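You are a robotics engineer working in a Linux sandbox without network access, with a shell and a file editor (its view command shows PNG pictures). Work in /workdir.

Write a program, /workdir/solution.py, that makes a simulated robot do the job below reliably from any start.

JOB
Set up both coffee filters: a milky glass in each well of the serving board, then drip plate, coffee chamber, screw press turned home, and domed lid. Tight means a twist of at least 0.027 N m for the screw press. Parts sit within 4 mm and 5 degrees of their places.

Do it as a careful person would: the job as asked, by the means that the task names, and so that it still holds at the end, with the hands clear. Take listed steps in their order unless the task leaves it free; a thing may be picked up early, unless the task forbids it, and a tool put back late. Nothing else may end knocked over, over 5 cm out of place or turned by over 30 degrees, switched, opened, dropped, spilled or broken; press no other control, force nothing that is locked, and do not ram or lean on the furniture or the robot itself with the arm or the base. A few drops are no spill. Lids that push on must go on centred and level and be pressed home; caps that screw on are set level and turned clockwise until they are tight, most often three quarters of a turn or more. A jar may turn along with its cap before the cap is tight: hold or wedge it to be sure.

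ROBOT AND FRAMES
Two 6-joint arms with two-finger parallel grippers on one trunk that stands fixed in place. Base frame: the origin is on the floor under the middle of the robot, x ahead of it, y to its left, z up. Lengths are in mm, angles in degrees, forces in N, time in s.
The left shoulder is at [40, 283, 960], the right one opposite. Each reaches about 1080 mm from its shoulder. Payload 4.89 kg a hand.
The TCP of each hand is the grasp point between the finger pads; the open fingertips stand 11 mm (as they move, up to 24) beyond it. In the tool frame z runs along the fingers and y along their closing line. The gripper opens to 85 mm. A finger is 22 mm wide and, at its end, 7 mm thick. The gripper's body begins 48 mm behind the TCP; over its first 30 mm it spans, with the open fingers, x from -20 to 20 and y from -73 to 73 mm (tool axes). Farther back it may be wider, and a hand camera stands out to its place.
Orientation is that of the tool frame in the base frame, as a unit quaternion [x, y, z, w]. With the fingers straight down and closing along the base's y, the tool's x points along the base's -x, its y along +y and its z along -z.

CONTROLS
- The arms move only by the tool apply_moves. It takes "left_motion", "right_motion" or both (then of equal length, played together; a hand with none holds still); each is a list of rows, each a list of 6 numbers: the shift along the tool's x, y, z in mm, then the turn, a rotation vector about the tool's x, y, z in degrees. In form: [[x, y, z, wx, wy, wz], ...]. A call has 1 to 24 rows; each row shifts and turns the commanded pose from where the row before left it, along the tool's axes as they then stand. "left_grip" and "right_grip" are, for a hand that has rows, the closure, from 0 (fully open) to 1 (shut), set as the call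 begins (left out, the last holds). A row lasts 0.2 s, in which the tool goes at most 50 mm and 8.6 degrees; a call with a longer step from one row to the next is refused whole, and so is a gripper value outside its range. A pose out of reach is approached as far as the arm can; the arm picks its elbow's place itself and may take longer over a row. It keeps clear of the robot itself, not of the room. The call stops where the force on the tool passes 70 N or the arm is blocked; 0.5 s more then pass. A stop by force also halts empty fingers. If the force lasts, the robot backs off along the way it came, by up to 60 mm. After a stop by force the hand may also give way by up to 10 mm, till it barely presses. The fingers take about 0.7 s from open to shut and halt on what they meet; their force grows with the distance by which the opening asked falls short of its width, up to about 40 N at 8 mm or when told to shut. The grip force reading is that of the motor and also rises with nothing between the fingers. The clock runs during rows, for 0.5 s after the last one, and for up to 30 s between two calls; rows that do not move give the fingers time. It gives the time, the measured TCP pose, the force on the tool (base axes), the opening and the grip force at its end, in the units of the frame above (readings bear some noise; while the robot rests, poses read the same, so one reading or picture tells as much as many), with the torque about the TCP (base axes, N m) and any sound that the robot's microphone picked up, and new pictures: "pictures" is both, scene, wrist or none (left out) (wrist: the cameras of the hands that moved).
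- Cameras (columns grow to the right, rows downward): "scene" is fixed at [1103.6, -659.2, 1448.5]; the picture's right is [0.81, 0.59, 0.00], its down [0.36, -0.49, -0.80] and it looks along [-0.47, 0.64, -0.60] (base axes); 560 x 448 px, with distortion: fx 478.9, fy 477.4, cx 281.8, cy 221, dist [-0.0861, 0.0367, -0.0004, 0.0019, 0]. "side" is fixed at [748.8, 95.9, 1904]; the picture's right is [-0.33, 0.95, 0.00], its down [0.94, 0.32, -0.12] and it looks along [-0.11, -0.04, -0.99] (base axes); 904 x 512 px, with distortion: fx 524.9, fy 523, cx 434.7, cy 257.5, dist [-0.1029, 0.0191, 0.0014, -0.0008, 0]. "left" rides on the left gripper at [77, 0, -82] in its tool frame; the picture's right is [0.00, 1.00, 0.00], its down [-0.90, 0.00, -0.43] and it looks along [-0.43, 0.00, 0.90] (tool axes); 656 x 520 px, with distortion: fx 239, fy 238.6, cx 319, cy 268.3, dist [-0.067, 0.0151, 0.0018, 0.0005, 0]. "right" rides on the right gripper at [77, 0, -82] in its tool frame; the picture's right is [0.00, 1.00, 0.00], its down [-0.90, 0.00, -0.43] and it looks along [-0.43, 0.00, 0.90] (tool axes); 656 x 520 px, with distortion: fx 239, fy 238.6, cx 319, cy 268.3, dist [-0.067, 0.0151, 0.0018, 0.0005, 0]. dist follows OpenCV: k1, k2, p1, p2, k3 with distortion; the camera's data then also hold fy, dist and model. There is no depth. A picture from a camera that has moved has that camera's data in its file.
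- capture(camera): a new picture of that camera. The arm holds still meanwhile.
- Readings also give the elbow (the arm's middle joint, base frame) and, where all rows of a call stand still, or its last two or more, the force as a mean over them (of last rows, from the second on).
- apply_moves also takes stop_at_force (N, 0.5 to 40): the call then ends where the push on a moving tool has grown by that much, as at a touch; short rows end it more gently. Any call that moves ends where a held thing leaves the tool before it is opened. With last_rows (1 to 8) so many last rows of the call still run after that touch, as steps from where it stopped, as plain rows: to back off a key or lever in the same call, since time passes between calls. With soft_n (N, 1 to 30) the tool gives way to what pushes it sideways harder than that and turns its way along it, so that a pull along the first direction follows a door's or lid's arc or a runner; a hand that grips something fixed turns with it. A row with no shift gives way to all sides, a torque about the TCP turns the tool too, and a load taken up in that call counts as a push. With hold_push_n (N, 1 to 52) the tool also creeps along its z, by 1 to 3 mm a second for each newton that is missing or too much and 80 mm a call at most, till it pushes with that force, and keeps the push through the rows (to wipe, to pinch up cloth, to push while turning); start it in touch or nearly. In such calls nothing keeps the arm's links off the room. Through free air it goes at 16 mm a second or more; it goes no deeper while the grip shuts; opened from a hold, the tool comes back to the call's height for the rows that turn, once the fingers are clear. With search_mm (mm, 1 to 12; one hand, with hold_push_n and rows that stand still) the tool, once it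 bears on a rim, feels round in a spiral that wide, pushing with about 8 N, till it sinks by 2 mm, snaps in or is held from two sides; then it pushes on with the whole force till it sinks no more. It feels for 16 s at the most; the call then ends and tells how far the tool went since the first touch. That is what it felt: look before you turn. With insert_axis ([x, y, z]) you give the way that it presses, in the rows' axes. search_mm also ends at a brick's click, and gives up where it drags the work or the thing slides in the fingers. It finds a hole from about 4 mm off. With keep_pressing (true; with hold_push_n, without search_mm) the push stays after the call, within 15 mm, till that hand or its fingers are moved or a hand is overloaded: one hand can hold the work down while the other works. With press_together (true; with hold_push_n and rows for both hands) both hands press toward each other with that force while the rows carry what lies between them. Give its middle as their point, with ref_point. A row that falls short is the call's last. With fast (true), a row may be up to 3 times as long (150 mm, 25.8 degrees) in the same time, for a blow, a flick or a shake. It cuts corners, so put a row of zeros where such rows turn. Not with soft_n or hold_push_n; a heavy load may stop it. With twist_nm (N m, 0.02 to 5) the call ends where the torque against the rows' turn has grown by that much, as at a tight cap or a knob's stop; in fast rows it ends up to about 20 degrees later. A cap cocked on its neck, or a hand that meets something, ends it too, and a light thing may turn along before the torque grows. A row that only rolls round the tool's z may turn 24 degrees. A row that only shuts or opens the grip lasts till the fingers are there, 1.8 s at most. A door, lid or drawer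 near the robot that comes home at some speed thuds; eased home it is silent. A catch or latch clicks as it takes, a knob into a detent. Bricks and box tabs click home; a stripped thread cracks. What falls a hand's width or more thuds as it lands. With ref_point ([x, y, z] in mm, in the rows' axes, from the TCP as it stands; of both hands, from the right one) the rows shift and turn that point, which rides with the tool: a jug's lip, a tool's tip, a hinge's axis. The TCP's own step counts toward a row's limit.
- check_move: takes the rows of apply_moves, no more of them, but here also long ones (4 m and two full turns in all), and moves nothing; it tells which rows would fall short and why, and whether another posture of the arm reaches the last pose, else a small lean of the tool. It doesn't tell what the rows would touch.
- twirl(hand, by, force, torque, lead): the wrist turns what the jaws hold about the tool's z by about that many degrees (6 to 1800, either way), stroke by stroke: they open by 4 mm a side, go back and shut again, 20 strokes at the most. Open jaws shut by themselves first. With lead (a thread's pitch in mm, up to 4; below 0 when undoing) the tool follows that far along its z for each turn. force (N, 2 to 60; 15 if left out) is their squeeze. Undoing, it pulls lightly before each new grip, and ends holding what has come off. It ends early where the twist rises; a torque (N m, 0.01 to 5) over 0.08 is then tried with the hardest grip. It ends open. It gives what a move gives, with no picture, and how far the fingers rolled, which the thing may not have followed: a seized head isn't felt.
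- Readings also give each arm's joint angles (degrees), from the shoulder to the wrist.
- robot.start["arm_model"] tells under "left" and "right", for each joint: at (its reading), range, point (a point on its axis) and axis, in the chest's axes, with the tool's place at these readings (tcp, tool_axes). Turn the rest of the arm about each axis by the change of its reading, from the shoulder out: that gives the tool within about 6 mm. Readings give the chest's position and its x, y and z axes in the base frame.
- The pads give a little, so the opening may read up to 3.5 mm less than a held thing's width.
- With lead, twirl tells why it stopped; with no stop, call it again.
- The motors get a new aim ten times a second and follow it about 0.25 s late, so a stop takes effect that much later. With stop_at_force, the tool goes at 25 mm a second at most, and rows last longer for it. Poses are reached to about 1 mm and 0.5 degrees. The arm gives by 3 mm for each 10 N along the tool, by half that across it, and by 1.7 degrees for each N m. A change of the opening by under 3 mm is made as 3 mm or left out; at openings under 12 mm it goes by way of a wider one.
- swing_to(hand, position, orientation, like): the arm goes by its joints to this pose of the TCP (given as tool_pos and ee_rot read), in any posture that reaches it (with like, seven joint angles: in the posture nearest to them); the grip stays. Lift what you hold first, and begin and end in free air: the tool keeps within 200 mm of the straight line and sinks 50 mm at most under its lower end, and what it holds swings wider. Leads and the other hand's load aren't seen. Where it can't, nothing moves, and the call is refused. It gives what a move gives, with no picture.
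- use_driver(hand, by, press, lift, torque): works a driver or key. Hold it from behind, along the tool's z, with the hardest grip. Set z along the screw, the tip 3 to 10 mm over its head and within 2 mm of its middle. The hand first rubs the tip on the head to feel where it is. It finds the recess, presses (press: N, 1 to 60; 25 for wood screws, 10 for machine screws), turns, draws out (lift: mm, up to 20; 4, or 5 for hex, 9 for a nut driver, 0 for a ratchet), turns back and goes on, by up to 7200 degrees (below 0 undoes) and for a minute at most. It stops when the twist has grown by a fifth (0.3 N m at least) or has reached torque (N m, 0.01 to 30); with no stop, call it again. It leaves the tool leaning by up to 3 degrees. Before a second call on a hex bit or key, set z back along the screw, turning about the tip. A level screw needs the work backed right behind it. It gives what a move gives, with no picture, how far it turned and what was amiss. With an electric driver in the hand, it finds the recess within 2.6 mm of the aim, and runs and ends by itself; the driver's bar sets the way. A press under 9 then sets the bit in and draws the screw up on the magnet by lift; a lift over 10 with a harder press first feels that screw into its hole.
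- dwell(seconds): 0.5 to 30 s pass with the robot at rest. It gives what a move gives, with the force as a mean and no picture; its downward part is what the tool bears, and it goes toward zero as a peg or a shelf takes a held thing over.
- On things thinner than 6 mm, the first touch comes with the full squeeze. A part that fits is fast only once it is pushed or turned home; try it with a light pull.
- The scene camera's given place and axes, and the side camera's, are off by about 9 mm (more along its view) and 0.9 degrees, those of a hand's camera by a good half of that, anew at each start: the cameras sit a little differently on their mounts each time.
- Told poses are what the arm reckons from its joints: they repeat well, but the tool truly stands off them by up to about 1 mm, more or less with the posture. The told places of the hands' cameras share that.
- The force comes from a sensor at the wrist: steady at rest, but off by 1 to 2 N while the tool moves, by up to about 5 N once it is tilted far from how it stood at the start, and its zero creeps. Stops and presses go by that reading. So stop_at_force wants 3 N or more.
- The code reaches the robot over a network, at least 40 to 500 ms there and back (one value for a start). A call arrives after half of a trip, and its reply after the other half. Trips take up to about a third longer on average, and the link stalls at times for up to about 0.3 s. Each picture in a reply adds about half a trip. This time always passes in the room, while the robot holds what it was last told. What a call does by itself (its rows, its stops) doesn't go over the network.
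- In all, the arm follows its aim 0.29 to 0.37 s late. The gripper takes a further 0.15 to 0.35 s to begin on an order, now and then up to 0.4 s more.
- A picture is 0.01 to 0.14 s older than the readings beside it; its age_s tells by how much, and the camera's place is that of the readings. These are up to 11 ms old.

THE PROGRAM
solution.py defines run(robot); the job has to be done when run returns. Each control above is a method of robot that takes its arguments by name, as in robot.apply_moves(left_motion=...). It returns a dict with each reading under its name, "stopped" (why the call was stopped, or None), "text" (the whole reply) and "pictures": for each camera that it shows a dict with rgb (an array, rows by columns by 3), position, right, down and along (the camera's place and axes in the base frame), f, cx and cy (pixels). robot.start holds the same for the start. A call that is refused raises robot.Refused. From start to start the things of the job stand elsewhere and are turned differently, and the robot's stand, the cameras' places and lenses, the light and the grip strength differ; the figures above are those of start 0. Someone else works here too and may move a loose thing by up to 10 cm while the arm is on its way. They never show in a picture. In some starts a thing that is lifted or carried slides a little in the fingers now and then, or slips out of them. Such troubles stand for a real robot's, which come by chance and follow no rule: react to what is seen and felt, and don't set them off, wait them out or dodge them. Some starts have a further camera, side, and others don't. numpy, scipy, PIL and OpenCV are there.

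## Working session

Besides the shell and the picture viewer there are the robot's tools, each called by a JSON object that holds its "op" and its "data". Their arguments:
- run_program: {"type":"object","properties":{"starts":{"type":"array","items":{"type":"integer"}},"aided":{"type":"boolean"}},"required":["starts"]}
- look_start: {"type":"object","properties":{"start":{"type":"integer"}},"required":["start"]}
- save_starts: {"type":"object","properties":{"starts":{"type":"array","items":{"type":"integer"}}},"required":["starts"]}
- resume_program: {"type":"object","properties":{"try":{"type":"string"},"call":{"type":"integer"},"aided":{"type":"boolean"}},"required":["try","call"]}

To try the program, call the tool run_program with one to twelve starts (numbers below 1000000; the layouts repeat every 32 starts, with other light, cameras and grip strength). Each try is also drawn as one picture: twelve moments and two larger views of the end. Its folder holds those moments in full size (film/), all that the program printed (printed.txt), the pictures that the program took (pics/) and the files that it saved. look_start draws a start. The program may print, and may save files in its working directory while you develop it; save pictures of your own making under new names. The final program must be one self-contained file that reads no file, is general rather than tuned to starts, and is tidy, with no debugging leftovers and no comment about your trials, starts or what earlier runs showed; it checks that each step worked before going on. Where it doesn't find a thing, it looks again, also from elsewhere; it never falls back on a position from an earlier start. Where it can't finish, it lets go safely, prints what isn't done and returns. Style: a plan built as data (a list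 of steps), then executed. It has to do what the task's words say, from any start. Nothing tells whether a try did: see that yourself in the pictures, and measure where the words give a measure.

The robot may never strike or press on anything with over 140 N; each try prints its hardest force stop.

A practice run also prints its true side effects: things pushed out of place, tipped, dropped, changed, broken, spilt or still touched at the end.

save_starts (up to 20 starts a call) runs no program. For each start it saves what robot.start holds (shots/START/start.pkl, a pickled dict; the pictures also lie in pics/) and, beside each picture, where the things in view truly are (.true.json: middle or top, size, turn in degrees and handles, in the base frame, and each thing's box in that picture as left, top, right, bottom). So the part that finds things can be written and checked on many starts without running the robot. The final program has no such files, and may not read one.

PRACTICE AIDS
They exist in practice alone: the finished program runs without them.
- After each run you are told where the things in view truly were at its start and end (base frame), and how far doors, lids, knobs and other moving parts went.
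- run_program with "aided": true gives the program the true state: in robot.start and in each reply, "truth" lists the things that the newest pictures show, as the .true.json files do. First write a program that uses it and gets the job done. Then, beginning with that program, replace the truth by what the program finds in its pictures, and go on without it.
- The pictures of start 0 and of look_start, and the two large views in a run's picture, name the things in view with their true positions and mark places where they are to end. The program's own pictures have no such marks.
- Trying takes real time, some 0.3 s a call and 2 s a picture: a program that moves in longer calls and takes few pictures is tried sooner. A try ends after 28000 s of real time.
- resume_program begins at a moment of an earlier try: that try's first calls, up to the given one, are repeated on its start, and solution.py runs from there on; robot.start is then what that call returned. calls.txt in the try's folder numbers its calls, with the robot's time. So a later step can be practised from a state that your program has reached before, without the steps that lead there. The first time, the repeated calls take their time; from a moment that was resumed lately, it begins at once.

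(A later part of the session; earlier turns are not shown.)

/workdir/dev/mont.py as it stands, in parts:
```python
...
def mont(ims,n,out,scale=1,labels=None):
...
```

{"op": "run_program", "data": {"starts": [2048,2050,2053,2057,2061,2062]}}

```text
start 2048: the program ran to its end; ended at 848 s after 370 calls; force stops 0; side effects: none; picture: runs/057_start2048/film.png
truly, at the start (base frame, mm): milky glass middle [752.0, 178.0, 842.0], turned -2.0 degrees; drip plate middle [885.0, 375.0, 809.0], turned 99.0 degrees; coffee chamber middle [722.0, 335.0, 830.0], turned -16.0 degrees; domed lid middle [899.0, 199.0, 818.0], turned 177.0 degrees; milky glass middle [715.0, -110.0, 842.0], turned -57.0 degrees; drip plate middle [834.0, -310.0, 809.0], turned 38.0 degrees; coffee chamber middle [704.0, -320.0, 830.0], turned -93.0 degrees; domed lid middle [709.0, -213.0, 818.0], turned 77.0 degrees; screw press middle [740.0, -4.0, 823.0], turned 11.0 degrees; screw press middle [753.0, 88.0, 823.0], turned 11.0 degrees
truly, at the end (base frame, mm): milky glass middle [854.0, 48.0, 850.0], turned -7.0 degrees; drip plate middle [856.0, 48.0, 896.0], turned 31.0 degrees; coffee chamber middle [855.0, 48.0, 925.0], turned -86.0 degrees; domed lid middle [855.0, 49.0, 968.0], turned 168.0 degrees; milky glass middle [855.0, -69.0, 850.0], turned -59.0 degrees; drip plate middle [855.0, -69.0, 896.0], turned -46.0 degrees; coffee chamber middle [855.0, -69.0, 925.0], turned -178.0 degrees; domed lid middle [855.0, -68.0, 968.0], turned 87.0 degrees; screw press middle [855.0, -69.0, 940.0], turned -84.0 degrees; screw press middle [855.0, 48.0, 940.0], turned -55.0 degrees
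truly, parts that move: utensil drawer slides from 0 (shut) to 315 (open) mm: 0 at the start, 0 to 0 on the way, 0 at the end; spoon drawer slides from 0 (shut) to 315 (open) mm: 0 at the start, 0 to 0 on the way, 0 at the end
Both filters are set up.

start 2050: the program ran to its end; ended at 892 s after 362 calls; force stops 0; side effects: none; picture: runs/057_start2050/film.png
truly, at the start (base frame, mm): milky glass middle [892.0, 227.0, 842.0], turned -102.0 degrees; drip plate middle [824.0, 347.0, 809.0], turned 61.0 degrees; coffee chamber middle [708.0, 349.0, 830.0], turned 28.0 degrees; domed lid middle [718.0, 133.0, 818.0], turned -56.0 degrees; milky glass middle [891.0, -202.0, 842.0], turned -100.0 degrees; drip plate middle [888.0, -325.0, 809.0], turned 170.0 degrees; coffee chamber middle [725.0, -310.0, 830.0], turned 151.0 degrees; domed lid middle [792.0, -175.0, 818.0], turned -162.0 degrees; screw press middle [712.0, -52.0, 823.0], turned -160.0 degrees; screw press middle [729.0, 31.0, 823.0], turned 96.0 degrees
truly, at the end (base frame, mm): milky glass middle [855.0, 48.0, 850.0], turned -116.0 degrees; drip plate middle [856.0, 48.0, 896.0], turned -39.0 degrees; coffee chamber middle [856.0, 47.0, 925.0], turned -113.0 degrees; domed lid middle [856.0, 47.0, 968.0], turned -60.0 degrees; milky glass middle [855.0, -68.0, 850.0], turned -92.0 degrees; drip plate middle [857.0, -68.0, 896.0], turned 112.0 degrees; coffee chamber middle [857.0, -69.0, 925.0], turned 87.0 degrees; domed lid middle [856.0, -68.0, 968.0], turned -155.0 degrees; screw press middle [857.0, -69.0, 940.0], turned 129.0 degrees; screw press middle [856.0, 47.0, 940.0], turned 15.0 degrees
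truly, parts that move: utensil drawer slides from 0 (shut) to 315 (open) mm: 0 at the start, 0 to 0 on the way, 0 at the end; spoon drawer slides from 0 (shut) to 315 (open) mm: 0 at the start, 0 to 0 on the way, 0 at the end
Both filters are set up.

start 2053: the program ran to its end; ended at 959 s after 388 calls; force stops 0; side effects: none; picture: runs/057_start2053/film.png
truly, at the start (base frame, mm): milky glass middle [846.0, -150.0, 842.0], turned -87.0 degrees; drip plate middle [983.0, -100.0, 809.0], turned -131.0 degrees; coffee chamber middle [970.0, 16.0, 830.0], turned 62.0 degrees; domed lid middle [874.0, 22.0, 818.0], turned 176.0 degrees; milky glass middle [524.0, -101.0, 842.0], turned -156.0 degrees; drip plate middle [407.0, -144.0, 809.0], turned -51.0 degrees; coffee chamber middle [379.0, -26.0, 830.0], turned -22.0 degrees; domed lid middle [564.0, 46.0, 818.0], turned -22.0 degrees; screw press middle [762.0, -4.0, 823.0], turned 67.0 degrees; screw press middle [679.0, 43.0, 823.0], turned -98.0 degrees; pork piece middle [466.0, -299.0, 825.0], turned 90.0 degrees; pork piece middle [440.0, -272.0, 824.0], turned 180.0 degrees; pork bowl middle [440.0, -300.0, 833.0], turned 180.0 degrees; pork piece middle [440.0, -328.0, 824.0], turned 0.0 degrees; pork piece middle [412.0, -300.0, 824.0], turned -90.0 degrees; mixing bowl middle [620.0, -300.0, 827.0], turned -180.0 degrees
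truly, at the end (base frame, mm): milky glass middle [750.0, -104.0, 850.0], turned -94.0 degrees; drip plate middle [751.0, -104.0, 896.0], turned 160.0 degrees; coffee chamber middle [750.0, -104.0, 925.0], turned -13.0 degrees; domed lid middle [748.0, -105.0, 968.0], turned 167.0 degrees; milky glass middle [634.0, -104.0, 850.0], turned -149.0 degrees; drip plate middle [633.0, -105.0, 896.0], turned -125.0 degrees; coffee chamber middle [632.0, -106.0, 925.0], turned -89.0 degrees; domed lid middle [631.0, -105.0, 968.0], turned -32.0 degrees; screw press middle [750.0, -104.0, 940.0], turned -16.0 degrees; screw press middle [632.0, -106.0, 940.0], turned -170.0 degrees; pork piece middle [440.0, -328.0, 824.0], turned 0.0 degrees; pork bowl middle [440.0, -300.0, 833.0], turned 180.0 degrees; pork piece middle [412.0, -300.0, 824.0], turned -90.0 degrees; pork piece middle [466.0, -299.0, 825.0], turned 90.0 degrees; pork piece middle [440.0, -272.0, 824.0], turned 180.0 degrees; mixing bowl middle [620.0, -300.0, 827.0], turned -180.0 degrees
truly, parts that move: utensil drawer slides from 0 (shut) to 315 (open) mm: 0 at the start, 0 to 0 on the way, 0 at the end; spoon drawer slides from 0 (shut) to 315 (open) mm: 0 at the start, 0 to 0 on the way, 0 at the end
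Both filters are set up.

start 2057: the program ran to its end; ended at 834 s after 354 calls; force stops 0; side effects: none; picture: runs/057_start2057/film.png
truly, at the start (base frame, mm): milky glass middle [837.0, 209.0, 842.0], turned -175.0 degrees; drip plate middle [780.0, 431.0, 809.0], turned -151.0 degrees; coffee chamber middle [728.0, 297.0, 830.0], turned 131.0 degrees; domed lid middle [697.0, 183.0, 818.0], turned 158.0 degrees; milky glass middle [808.0, -152.0, 842.0], turned -96.0 degrees; drip plate middle [786.0, -267.0, 809.0], turned -101.0 degrees; coffee chamber middle [621.0, -269.0, 830.0], turned 99.0 degrees; domed lid middle [705.0, -158.0, 818.0], turned 98.0 degrees; screw press middle [681.0, 83.0, 823.0], turned -153.0 degrees; screw press middle [674.0, -59.0, 823.0], turned -169.0 degrees; juice glass middle [950.0, 315.0, 848.0], turned -90.0 degrees; serving board middle [805.0, 40.0, 809.0], turned -90.0 degrees
truly, at the end (base frame, mm): milky glass middle [805.0, 97.0, 850.0], turned 174.0 degrees; drip plate middle [806.0, 98.0, 896.0], turned 104.0 degrees; coffee chamber middle [805.0, 97.0, 925.0], turned 50.0 degrees; domed lid middle [805.0, 97.0, 968.0], turned 153.0 degrees; milky glass middle [805.0, -19.0, 850.0], turned -88.0 degrees; drip plate middle [805.0, -18.0, 896.0], turned 152.0 degrees; coffee chamber middle [806.0, -19.0, 925.0], turned -11.0 degrees; domed lid middle [805.0, -20.0, 968.0], turned 106.0 degrees; screw press middle [805.0, 97.0, 940.0], turned 129.0 degrees; screw press middle [806.0, -19.0, 940.0], turned 77.0 degrees
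truly, parts that move: utensil drawer slides from 0 (shut) to 315 (open) mm: 0 at the start, 0 to 0 on the way, 0 at the end; spoon drawer slides from 0 (shut) to 315 (open) mm: 0 at the start, 0 to 0 on the way, 0 at the end
Both filters are set up.

start 2061: the program ran to its end; ended at 889 s after 361 calls; force stops 0; side effects: none; picture: runs/057_start2061/film.png
truly, at the start (base frame, mm): milky glass middle [861.0, 189.0, 842.0], turned 154.0 degrees; drip plate middle [869.0, 293.0, 809.0], turned -174.0 degrees; coffee chamber middle [744.0, 311.0, 830.0], turned -102.0 degrees; domed lid middle [721.0, 131.0, 818.0], turned 5.0 degrees; milky glass middle [869.0, -181.0, 842.0], turned -123.0 degrees; drip plate middle [874.0, -330.0, 809.0], turned -73.0 degrees; coffee chamber middle [747.0, -304.0, 830.0], turned -38.0 degrees; domed lid middle [736.0, -178.0, 818.0], turned 149.0 degrees; screw press middle [751.0, 41.0, 823.0], turned -144.0 degrees; screw press middle [732.0, -78.0, 823.0], turned -44.0 degrees
truly, at the end (base frame, mm): milky glass middle [854.0, 48.0, 850.0], turned 143.0 degrees; drip plate middle [854.0, 48.0, 896.0], turned 111.0 degrees; coffee chamber middle [855.0, 48.0, 925.0], turned -168.0 degrees; domed lid middle [855.0, 49.0, 968.0], turned 2.0 degrees; milky glass middle [855.0, -67.0, 850.0], turned -118.0 degrees; drip plate middle [857.0, -68.0, 896.0], turned -128.0 degrees; coffee chamber middle [856.0, -68.0, 925.0], turned -98.0 degrees; domed lid middle [855.0, -68.0, 968.0], turned 155.0 degrees; screw press middle [855.0, 48.0, 940.0], turned 156.0 degrees; screw press middle [856.0, -68.0, 940.0], turned -114.0 degrees
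truly, parts that move: utensil drawer slides from 0 (shut) to 315 (open) mm: 0 at the start, 0 to 0 on the way, 0 at the end; spoon drawer slides from 0 (shut) to 315 (open) mm: 0 at the start, 0 to 0 on the way, 0 at the end
Both filters are set up.

start 2062: the program ran to its end; ended at 890 s after 368 calls; force stops 0; side effects: none; picture: runs/057_start2062/film.png
truly, at the start (base frame, mm): milky glass middle [701.0, 351.0, 842.0], turned 17.0 degrees; drip plate middle [811.0, 224.0, 809.0], turned -25.0 degrees; coffee chamber middle [674.0, 202.0, 830.0], turned -148.0 degrees; domed lid middle [674.0, 56.0, 818.0], turned -55.0 degrees; milky glass middle [841.0, -238.0, 842.0], turned -79.0 degrees; drip plate middle [845.0, -340.0, 809.0], turned -103.0 degrees; coffee chamber middle [700.0, -348.0, 830.0], turned -177.0 degrees; domed lid middle [645.0, -232.0, 818.0], turned -2.0 degrees; screw press middle [754.0, -226.0, 823.0], turned -102.0 degrees; screw press middle [674.0, -80.0, 823.0], turned -160.0 degrees; pork piece middle [972.0, -310.0, 824.0], turned -90.0 degrees; serving board middle [805.0, -60.0, 809.0], turned -90.0 degrees
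truly, at the end (base frame, mm): milky glass middle [805.0, -2.0, 850.0], turned 8.0 degrees; drip plate middle [805.0, -2.0, 896.0], turned -99.0 degrees; coffee chamber middle [805.0, -3.0, 925.0], turned 132.0 degrees; domed lid middle [805.0, -3.0, 968.0], turned -56.0 degrees; milky glass middle [806.0, -118.0, 850.0], turned -76.0 degrees; drip plate middle [806.0, -118.0, 896.0], turned 175.0 degrees; coffee chamber middle [806.0, -118.0, 925.0], turned 102.0 degrees; domed lid middle [807.0, -118.0, 968.0], turned 4.0 degrees; screw press middle [806.0, -118.0, 940.0], turned -178.0 degrees; screw press middle [805.0, -3.0, 940.0], turned 131.0 degrees
truly, parts that move: utensil drawer slides from 0 (shut) to 315 (open) mm: 0 at the start, 0 to 0 on the way, 0 at the end; spoon drawer slides from 0 (shut) to 315 (open) mm: 0 at the start, 0 to 0 on the way, 0 at the end
Both filters are set up.
```

{"op": "run_program", "data": {"starts": [3076,3078,3083,3089,3092,3098]}}

```text
start 3076: the program ran to its end; ended at 901 s after 363 calls; force stops 0; side effects: none; picture: runs/058_start3076/film.png
truly, at the start (base frame, mm): milky glass middle [877.0, 173.0, 842.0], turned -33.0 degrees; drip plate middle [845.0, 307.0, 809.0], turned -122.0 degrees; coffee chamber middle [733.0, 327.0, 830.0], turned 116.0 degrees; domed lid middle [694.0, 200.0, 818.0], turned 59.0 degrees; milky glass middle [858.0, -190.0, 842.0], turned 91.0 degrees; drip plate middle [897.0, -298.0, 809.0], turned -29.0 degrees; coffee chamber middle [739.0, -318.0, 830.0], turned -106.0 degrees; domed lid middle [768.0, -183.0, 818.0], turned 10.0 degrees; screw press middle [731.0, 96.0, 823.0], turned 9.0 degrees; screw press middle [716.0, -4.0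, 823.0], turned 131.0 degrees
truly, at the end (base frame, mm): milky glass middle [855.0, 48.0, 850.0], turned -43.0 degrees; drip plate middle [856.0, 48.0, 896.0], turned 125.0 degrees; coffee chamber middle [856.0, 47.0, 925.0], turned -32.0 degrees; domed lid middle [856.0, 47.0, 968.0], turned 51.0 degrees; milky glass middle [856.0, -68.0, 850.0], turned 98.0 degrees; drip plate middle [856.0, -68.0, 896.0], turned -111.0 degrees; coffee chamber middle [855.0, -69.0, 925.0], turned 169.0 degrees; domed lid middle [855.0, -69.0, 968.0], turned 17.0 degrees; screw press middle [856.0, 47.0, 940.0], turned -87.0 degrees; screw press middle [855.0, -69.0, 940.0], turned 36.0 degrees
truly, parts that move: utensil drawer slides from 0 (shut) to 315 (open) mm: 0 at the start, 0 to 0 on the way, 0 at the end; spoon drawer slides from 0 (shut) to 315 (open) mm: 0 at the start, 0 to 0 on the way, 0 at the end
Both filters are set up.

start 3078: the program ran to its end; ended at 792 s after 362 calls; force stops 0; side effects: none; picture: runs/058_start3078/film.png
truly, at the start (base frame, mm): milky glass middle [831.0, 122.0, 842.0], turned -132.0 degrees; drip plate middle [804.0, 244.0, 809.0], turned 173.0 degrees; coffee chamber middle [819.0, 381.0, 830.0], turned 12.0 degrees; domed lid middle [693.0, 202.0, 818.0], turned -11.0 degrees; milky glass middle [748.0, -220.0, 842.0], turned 174.0 degrees; drip plate middle [826.0, -352.0, 809.0], turned -123.0 degrees; coffee chamber middle [708.0, -375.0, 830.0], turned -114.0 degrees; domed lid middle [649.0, -263.0, 818.0], turned 131.0 degrees; screw press middle [696.0, 9.0, 823.0], turned 45.0 degrees; screw press middle [684.0, -108.0, 823.0], turned 162.0 degrees
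truly, at the end (base frame, mm): milky glass middle [805.0, -1.0, 850.0], turned -126.0 degrees; drip plate middle [806.0, -1.0, 896.0], turned 60.0 degrees; coffee chamber middle [805.0, -2.0, 925.0], turned -85.0 degrees; domed lid middle [806.0, -2.0, 968.0], turned -9.0 degrees; milky glass middle [806.0, -118.0, 850.0], turned 177.0 degrees; drip plate middle [806.0, -117.0, 896.0], turned 164.0 degrees; coffee chamber middle [805.0, -118.0, 925.0], turned 170.0 degrees; domed lid middle [806.0, -118.0, 968.0], turned 142.0 degrees; screw press middle [805.0, -2.0, 940.0], turned -51.0 degrees; screw press middle [805.0, -118.0, 940.0], turned 77.0 degrees
truly, parts that move: utensil drawer slides from 0 (shut) to 315 (open) mm: 0 at the start, 0 to 0 on the way, 0 at the end; spoon drawer slides from 0 (shut) to 315 (open) mm: 0 at the start, 0 to 0 on the way, 0 at the end
Both filters are set up.

start 3083: the program ran to its end; ended at 725 s after 357 calls; force stops 0; side effects: none; picture: runs/058_start3083/film.png
truly, at the start (base frame, mm): milky glass middle [779.0, 121.0, 842.0], turned -163.0 degrees; drip plate middle [699.0, 235.0, 809.0], turned 60.0 degrees; coffee chamber middle [718.0, 353.0, 830.0], turned -7.0 degrees; domed lid middle [669.0, 113.0, 818.0], turned 40.0 degrees; milky glass middle [831.0, -250.0, 842.0], turned 134.0 degrees; drip plate middle [772.0, -374.0, 809.0], turned -120.0 degrees; coffee chamber middle [663.0, -359.0, 830.0], turned -76.0 degrees; domed lid middle [686.0, -232.0, 818.0], turned -105.0 degrees; screw press middle [668.0, -28.0, 823.0], turned 149.0 degrees; screw press middle [703.0, -114.0, 823.0], turned 37.0 degrees
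truly, at the end (base frame, mm): milky glass middle [805.0, -2.0, 850.0], turned -172.0 degrees; drip plate middle [805.0, -2.0, 896.0], turned -13.0 degrees; coffee chamber middle [805.0, -3.0, 925.0], turned -97.0 degrees; domed lid middle [805.0, -3.0, 968.0], turned 35.0 degrees; milky glass middle [805.0, -116.0, 850.0], turned 142.0 degrees; drip plate middle [807.0, -117.0, 896.0], turned 137.0 degrees; coffee chamber middle [806.0, -118.0, 925.0], turned -180.0 degrees; domed lid middle [806.0, -119.0, 968.0], turned -97.0 degrees; screw press middle [806.0, -118.0, 940.0], turned 32.0 degrees; screw press middle [805.0, -3.0, 940.0], turned -31.0 degrees
truly, parts that move: utensil drawer slides from 0 (shut) to 315 (open) mm: 0 at the start, 0 to 0 on the way, 0 at the end; spoon drawer slides from 0 (shut) to 315 (open) mm: 0 at the start, 0 to 0 on the way, 0 at the end
Both filters are set up.

start 3089: the program ran to its end; ended at 821 s after 363 calls; force stops 0; side effects: none; picture: runs/058_start3089/film.png
truly, at the start (base frame, mm): milky glass middle [867.0, -165.0, 842.0], turned 7.0 degrees; drip plate middle [1057.0, -196.0, 809.0], turned -83.0 degrees; coffee chamber middle [1014.0, -25.0, 830.0], turned 86.0 degrees; domed lid middle [828.0, -7.0, 818.0], turned -55.0 degrees; milky glass middle [499.0, -153.0, 842.0], turned -159.0 degrees; drip plate middle [360.0, -173.0, 809.0], turned 177.0 degrees; coffee chamber middle [373.0, -39.0, 830.0], turned 89.0 degrees; domed lid middle [511.0, -21.0, 818.0], turned -174.0 degrees; screw press middle [719.0, -42.0, 823.0], turned 4.0 degrees; screw press middle [610.0, -7.0, 823.0], turned -25.0 degrees; mixing bowl middle [620.0, -350.0, 827.0], turned -180.0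 degrees; pork piece middle [466.0, -349.0, 825.0], turned 90.0 degrees; pork piece middle [440.0, -322.0, 824.0], turned 180.0 degrees; pork bowl middle [440.0, -350.0, 833.0], turned 180.0 degrees; pork piece middle [440.0, -378.0, 824.0], turned 0.0 degrees; pork piece middle [412.0, -350.0, 824.0], turned -90.0 degrees
truly, at the end (base frame, mm): milky glass middle [750.0, -155.0, 850.0], turned 14.0 degrees; drip plate middle [749.0, -155.0, 896.0], turned 146.0 degrees; coffee chamber middle [749.0, -154.0, 925.0], turned -26.0 degrees; domed lid middle [750.0, -155.0, 968.0], turned -64.0 degrees; milky glass middle [635.0, -155.0, 850.0], turned -155.0 degrees; drip plate middle [634.0, -155.0, 896.0], turned 112.0 degrees; coffee chamber middle [633.0, -155.0, 925.0], turned 27.0 degrees; domed lid middle [633.0, -155.0, 968.0], turned -177.0 degrees; screw press middle [633.0, -155.0, 940.0], turned -78.0 degrees; screw press middle [749.0, -154.0, 940.0], turned -146.0 degrees; pork bowl middle [440.0, -350.0, 833.0], turned 180.0 degrees; pork piece middle [440.0, -378.0, 824.0], turned 0.0 degrees; pork piece middle [412.0, -350.0, 824.0], turned -90.0 degrees; pork piece middle [466.0, -349.0, 825.0], turned 90.0 degrees; pork piece middle [440.0, -322.0, 824.0], turned 180.0 degrees; mixing bowl middle [620.0, -350.0, 827.0], turned -180.0 degrees
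truly, parts that move: utensil drawer slides from 0 (shut) to 315 (open) mm: 0 at the start, 0 to 0 on the way, 0 at the end; spoon drawer slides from 0 (shut) to 315 (open) mm: 0 at the start, 0 to 0 on the way, 0 at the end
Both filters are set up.

start 3092: the program ran to its end; ended at 778 s after 357 calls; force stops 0; side effects: none; picture: runs/058_start3092/film.png
truly, at the start (base frame, mm): milky glass middle [819.0, -132.0, 842.0], turned -125.0 degrees; drip plate middle [1015.0, -127.0, 809.0], turned -17.0 degrees; coffee chamber middle [948.0, 5.0, 830.0], turned -31.0 degrees; domed lid middle [845.0, 12.0, 818.0], turned -96.0 degrees; milky glass middle [463.0, -56.0, 842.0], turned 172.0 degrees; drip plate middle [343.0, -146.0, 809.0], turned -169.0 degrees; coffee chamber middle [351.0, -1.0, 830.0], turned -126.0 degrees; domed lid middle [471.0, 36.0, 818.0], turned -87.0 degrees; screw press middle [750.0, 4.0, 823.0], turned -59.0 degrees; screw press middle [555.0, 39.0, 823.0], turned 169.0 degrees; mixing bowl middle [570.0, -300.0, 827.0], turned -180.0 degrees; pork piece middle [416.0, -299.0, 825.0], turned 90.0 degrees; pork bowl middle [390.0, -300.0, 833.0], turned 180.0 degrees; pork piece middle [390.0, -272.0, 824.0], turned 180.0 degrees; pork piece middle [390.0, -328.0, 824.0], turned 0.0 degrees; pork piece middle [362.0, -300.0, 824.0], turned -90.0 degrees
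truly, at the end (base frame, mm): milky glass middle [700.0, -106.0, 850.0], turned -122.0 degrees; drip plate middle [699.0, -106.0, 896.0], turned -87.0 degrees; coffee chamber middle [698.0, -105.0, 925.0], turned -114.0 degrees; domed lid middle [699.0, -104.0, 968.0], turned -107.0 degrees; milky glass middle [583.0, -104.0, 850.0], turned 173.0 degrees; drip plate middle [584.0, -105.0, 896.0], turned 75.0 degrees; coffee chamber middle [584.0, -107.0, 925.0], turned 120.0 degrees; domed lid middle [583.0, -105.0, 968.0], turned -90.0 degrees; screw press middle [698.0, -105.0, 940.0], turned -145.0 degrees; screw press middle [585.0, -107.0, 940.0], turned 40.0 degrees; pork piece middle [390.0, -328.0, 824.0], turned 0.0 degrees; pork piece middle [416.0, -299.0, 825.0], turned 90.0 degrees; pork bowl middle [390.0, -300.0, 833.0], turned 180.0 degrees; pork piece middle [362.0, -300.0, 824.0], turned -90.0 degrees; pork piece middle [390.0, -272.0, 824.0], turned 180.0 degrees; mixing bowl middle [570.0, -300.0, 827.0], turned -180.0 degrees
truly, parts that move: utensil drawer slides from 0 (shut) to 315 (open) mm: 0 at the start, 0 to 0 on the way, 0 at the end; spoon drawer slides from 0 (shut) to 315 (open) mm: 0 at the start, 0 to 0 on the way, 0 at the end
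Both filters are set up.

start 3098: the program ran to its end; ended at 822 s after 353 calls; force stops 0; side effects: none; picture: runs/058_start3098/film.png
truly, at the start (base frame, mm): milky glass middle [1001.0, -60.0, 842.0], turned -160.0 degrees; drip plate middle [968.0, -197.0, 809.0], turned -170.0 degrees; coffee chamber middle [805.0, -183.0, 830.0], turned 9.0 degrees; domed lid middle [784.0, -43.0, 818.0], turned -62.0 degrees; milky glass middle [465.0, -187.0, 842.0], turned 170.0 degrees; drip plate middle [337.0, -171.0, 809.0], turned -24.0 degrees; coffee chamber middle [363.0, -33.0, 830.0], turned -4.0 degrees; domed lid middle [472.0, -71.0, 818.0], turned -40.0 degrees; screw press middle [677.0, -44.0, 823.0], turned 73.0 degrees; screw press middle [592.0, -35.0, 823.0], turned -13.0 degrees; mixing bowl middle [570.0, -350.0, 827.0], turned -180.0 degrees; lime half middle [728.0, -340.0, 821.0], turned -90.0 degrees; pork piece middle [417.0, -349.0, 825.0], turned 90.0 degrees; lime half middle [760.0, -371.0, 820.0], turned 0.0 degrees; pork bowl middle [390.0, -350.0, 833.0], turned -180.0 degrees; pork piece middle [390.0, -378.0, 824.0], turned 0.0 degrees
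truly, at the end (base frame, mm): milky glass middle [700.0, -154.0, 850.0], turned -164.0 degrees; drip plate middle [699.0, -154.0, 896.0], turned 93.0 degrees; coffee chamber middle [699.0, -155.0, 925.0], turned -79.0 degrees; domed lid middle [698.0, -155.0, 968.0], turned -68.0 degrees; milky glass middle [584.0, -155.0, 850.0], turned 176.0 degrees; drip plate middle [585.0, -155.0, 896.0], turned -91.0 degrees; coffee chamber middle [584.0, -155.0, 925.0], turned -68.0 degrees; domed lid middle [583.0, -156.0, 968.0], turned -40.0 degrees; screw press middle [584.0, -155.0, 940.0], turned -7.0 degrees; screw press middle [699.0, -155.0, 940.0], turned -103.0 degrees; pork piece middle [417.0, -349.0, 825.0], turned 90.0 degrees; pork bowl middle [390.0, -350.0, 833.0], turned -180.0 degrees; pork piece middle [390.0, -378.0, 824.0], turned 0.0 degrees; pork piece middle [390.0, -322.0, 824.0], turned -180.0 degrees; pork piece middle [362.0, -350.0, 824.0], turned -90.0 degrees; mixing bowl middle [570.0, -350.0, 827.0], turned -180.0 degrees
truly, parts that move: utensil drawer slides from 0 (shut) to 315 (open) mm: 0 at the start, 0 to 0 on the way, 0 at the end; spoon drawer slides from 0 (shut) to 315 (open) mm: 0 at the start, 0 to 0 on the way, 0 at the end
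Both filters are set up.
```

```bash
cd /workdir && md5sum solution.py /tmp/final_b.py && for d in runs/05[78]_start*; do echo "$d $(ls $d/pics/*.png | wc -l) calls=$(wc -l < $d/calls.txt)"; done; cat dev/mont.py; ls runs/057_start2053
```

```text
d9858d2afb150e4db02dfe716afe8e5a  solution.py
d9858d2afb150e4db02dfe716afe8e5a  /tmp/final_b.py
runs/057_start2048 107 calls=370
runs/057_start2050 98 calls=362
runs/057_start2053 122 calls=388
runs/057_start2057 95 calls=354
runs/057_start2061 98 calls=361
runs/057_start2062 110 calls=368
runs/058_start3076 98 calls=363
runs/058_start3078 98 calls=362
runs/058_start3083 98 calls=357
runs/058_start3089 100 calls=363
runs/058_start3092 98 calls=357
runs/058_start3098 95 calls=353
import cv2,numpy as np
def mont(ims,n,out,scale=1,labels=None):
    ims=[np.ascontiguousarray(i if i.ndim==3 else np.dstack([i]*3)).astype(np.uint8) for i in ims]
    if scale!=1: ims=[cv2.resize(i,None,fx=scale,fy=scale,interpolation=cv2.INTER_CUBIC if scale>1 else cv2.INTER_AREA) for i in ims]
    if labels:
        for i,l in zip(ims,labels): cv2.putText(i,str(l),(3,14),0,0.45,(255,255,0),1)
    H=max(i.shape[0] for i in ims);W=max(i.shape[1] for i in ims)
    ims=[np.pad(i,((0,H-i.shape[0]),(0,W-i.shape[1]),(0,0))) for i in ims]
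    while len(ims)%n: ims.append(np.zeros_like(ims[0]))
    cv2.imwrite(out,np.vstack([np.hstack(ims[k:k+n]) for k in range(0,len(ims),n)])[...,::-1])
calls.txt
film
film.png
pics
printed.txt
solution.py
```

```bash
cd /workdir && for d in runs/05[78]_start*; do echo "== $d"; cat $d/printed.txt | tail -20; done; wc solution.py
```

```text
== runs/057_start2048
Both filters are set up.
== runs/057_start2050
Both filters are set up.
== runs/057_start2053
Both filters are set up.
== runs/057_start2057
Both filters are set up.
== runs/057_start2061
Both filters are set up.
== runs/057_start2062
Both filters are set up.
== runs/058_start3076
Both filters are set up.
== runs/058_start3078
Both filters are set up.
== runs/058_start3083
Both filters are set up.
== runs/058_start3089
Both filters are set up.
== runs/058_start3092
Both filters are set up.
== runs/058_start3098
Both filters are set up.
 1925 11870 96914 solution.py
```

```bash
cd /workdir && head -40 runs/057_start2057/calls.txt | cut -c1-220; ls runs/057_start2057/pics | head -20; for s in 2048 2053 2062; do echo == $s; ls runs/057_start$s/pics/*.png | xargs -n1 basename | tr '\n' ' '; echo; done; ls runs/057_start2053/film
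```

```text
1 2.2 s apply_moves
2 5.2 s apply_moves
3 8.6 s apply_moves
4 13.1 s apply_moves
5 17.3 s apply_moves
6 23.3 s apply_moves
7 27.1 s apply_moves
8 32.3 s apply_moves
9 35.1 s apply_moves
10 37.9 s apply_moves
11 42.0 s apply_moves
12 46.4 s apply_moves
13 51.0 s apply_moves
14 55.2 s apply_moves
15 61.3 s apply_moves
16 65.1 s apply_moves
17 69.5 s apply_moves
18 72.3 s apply_moves
19 75.1 s apply_moves
20 104.7 s apply_moves
21 106.9 s apply_moves
22 111.0 s apply_moves
23 113.6 s apply_moves
24 117.0 s apply_moves
25 119.7 s apply_moves
26 121.1 s apply_moves
27 123.6 s apply_moves
28 125.2 s apply_moves
29 127.4 s apply_moves
30 129.0 s apply_moves
31 133.3 s apply_moves
32 137.2 s apply_moves
33 139.5 s apply_moves
34 143.5 s apply_moves
35 146.2 s apply_moves
36 149.4 s apply_moves
37 152.1 s apply_moves
38 153.7 s apply_moves
39 156.3 s apply_moves
40 157.8 s apply_moves
000_left.json
000_left.png
000_right.json
000_right.png
000_scene.json
000_scene.png
000_side.json
000_side.png
002_left.json
002_left.png
004_left.json
004_left.png
005_left.json
005_left.png
007_left.json
007_left.png
010_left.json
010_left.png
011_left.json
011_left.png
== 2048
000_left.png 000_right.png 000_scene.png 000_side.png 002_right.png 004_right.png 005_right.png 007_right.png 010_right.png 011_right.png 013_right.png 014_right.png 017_left.png 019_left.png 020_left.png 024_left.png 025_left.png 027_left.png 028_left.png 032_right.png 033_right.png 035_right.png 036_right.png 038_right.png 039_right.png 045_right.png 048_left.png 050_left.png 051_left.png 052_left.png 054_left.png 057_left.png 059_left.png 060_left.png 061_left.png 062_left.png 064_left.png 066_left.png 067_left.png 068_left.png 069_left.png 071_left.png 072_left.png 073_left.png 079_left.png 081_right.png 083_right.png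 084_right.png 085_right.png 086_right.png 088_right.png 093_right.png 096_left.png 097_left.png 098_left.png 099_left.png 100_left.png 102_left.png 107_left.png 110_right.png 111_right.png 112_right.png 113_right.png 114_right.png 116_right.png 121_right.png 123_left.png 125_left.png 126_left.png 127_left.png 128_left.png 129_left.png 135_left.png 137_right.png 138_right.png 140_right.png 141_right.png 142_right.png 143_right.png 150_right.png 151_right.png 260_right.png 262_left.png 263_left.png 264_left.png 265_left.png 266_left.png 268_left.png 274_left.png 275_left.png 384_left.png 386_right.png 387_right.png 388_right.png 389_right.png 390_right.png 391_right.png 398_right.png 400_left.png 401_left.png 402_left.png 403_left.png 404_left.png 405_left.png 411_left.png 414_right.png 416_left.png 
== 2053
000_left.png 000_right.png 000_scene.png 000_side.png 002_right.png 004_right.png 005_right.png 007_right.png 010_right.png 011_right.png 013_right.png 014_right.png 016_right.png 017_right.png 019_right.png 022_left.png 023_left.png 025_left.png 028_left.png 031_right.png 032_right.png 034_right.png 035_right.png 037_right.png 041_right.png 042_right.png 043_right.png 044_right.png 046_right.png 047_right.png 049_right.png 050_right.png 051_right.png 053_right.png 054_right.png 055_right.png 057_right.png 063_right.png 065_left.png 066_left.png 068_left.png 069_left.png 070_left.png 074_left.png 076_right.png 078_right.png 079_right.png 080_right.png 081_right.png 083_right.png 085_left.png 086_left.png 088_left.png 089_left.png 090_left.png 091_left.png 097_left.png 099_right.png 101_right.png 102_right.png 105_right.png 107_right.png 108_right.png 109_right.png 110_right.png 111_right.png 117_right.png 119_left.png 121_left.png 122_left.png 123_left.png 124_left.png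 125_left.png 131_left.png 133_left.png 134_left.png 135_left.png 137_left.png 138_left.png 139_left.png 144_left.png 147_left.png 148_left.png 149_left.png 150_left.png 151_left.png 152_left.png 158_left.png 160_right.png 161_right.png 162_right.png 163_right.png 164_right.png 166_right.png 172_right.png 173_right.png 280_right.png 282_left.png 284_left.png 285_left.png 286_left.png 287_left.png 288_left.png 294_left.png 296_right.png 404_right.png 406_left.png 407_left.png 408_left.png 409_left.png 410_left.png 411_left.png 418_left.png 419_left.png 420_left.png 421_left.png 422_left.png 423_left.png 424_left.png 430_left.png 432_right.png 433_right.png 
== 2062
000_left.png 000_right.png 000_scene.png 000_side.png 002_right.png 004_right.png 005_right.png 007_right.png 010_right.png 011_right.png 013_right.png 014_right.png 017_left.png 019_left.png 020_left.png 024_left.png 025_left.png 027_left.png 028_left.png 030_left.png 032_left.png 033_left.png 035_left.png 038_right.png 039_right.png 041_right.png 042_right.png 044_right.png 045_right.png 047_right.png 049_right.png 050_right.png 052_right.png 053_right.png 054_right.png 056_right.png 057_right.png 063_right.png 065_left.png 067_left.png 068_left.png 069_left.png 070_left.png 072_left.png 078_left.png 080_right.png 081_right.png 083_right.png 084_right.png 085_right.png 086_right.png 092_right.png 094_left.png 096_left.png 097_left.png 099_left.png 100_left.png 102_left.png 103_left.png 104_left.png 105_left.png 111_left.png 113_right.png 114_right.png 115_right.png 117_right.png 118_right.png 119_right.png 125_right.png 126_right.png 127_right.png 128_right.png 129_right.png 130_right.png 132_right.png 137_right.png 138_right.png 139_right.png 140_right.png 142_right.png 143_right.png 144_right.png 151_right.png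 152_right.png 262_right.png 264_left.png 265_left.png 266_left.png 267_left.png 268_left.png 270_left.png 276_left.png 278_right.png 384_right.png 385_right.png 386_right.png 387_right.png 388_right.png 389_right.png 391_right.png 397_right.png 399_left.png 400_left.png 401_left.png 402_left.png 403_left.png 404_left.png 411_left.png 413_right.png 414_right.png 
00_0s.png
01_33s.png
02_61s.png
03_134s.png
04_186s.png
05_248s.png
06_310s.png
07_383s.png
08_482s.png
09_664s.png
10_819s.png
11_959s.png
```

View /workdir/runs/057_start2053/film.png

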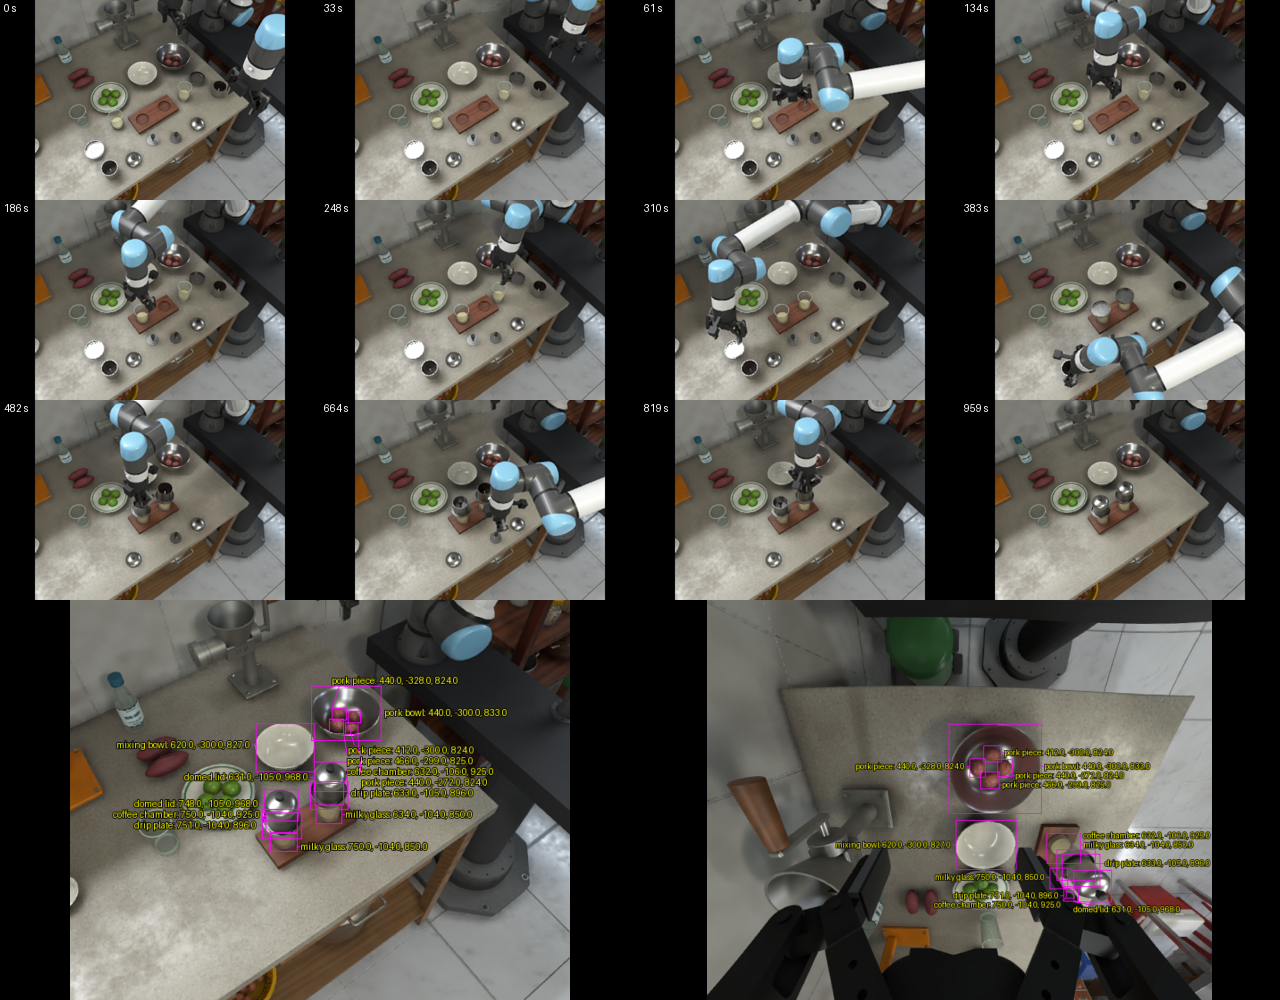

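```bash
cd /workdir && cat > /tmp/m.py <<'E'
import sys,glob,os,cv2
sys.path.insert(0,'dev')
from mont import mont
def go(run,lo,hi,out,n=5,sc=0.45):
    fs=[f for f in sorted(glob.glob(f'runs/{run}/pics/*.png')) if lo<=int(os.path.basename(f)[:3])<=hi]
    mont([cv2.imread(f)[...,::-1] for f in fs],n,out,sc,[os.path.basename(f)[:-4] for f in fs])
go('057_start2053',41,97,'/tmp/a2053.png',6,0.42)
go('057_start2048',48,79,'/tmp/a2048.png',5,0.48)
go('057_start2062',44,111,'/tmp/a2062.png',6,0.42)
E
python3 /tmp/m.py
```

```text
(no output)
```

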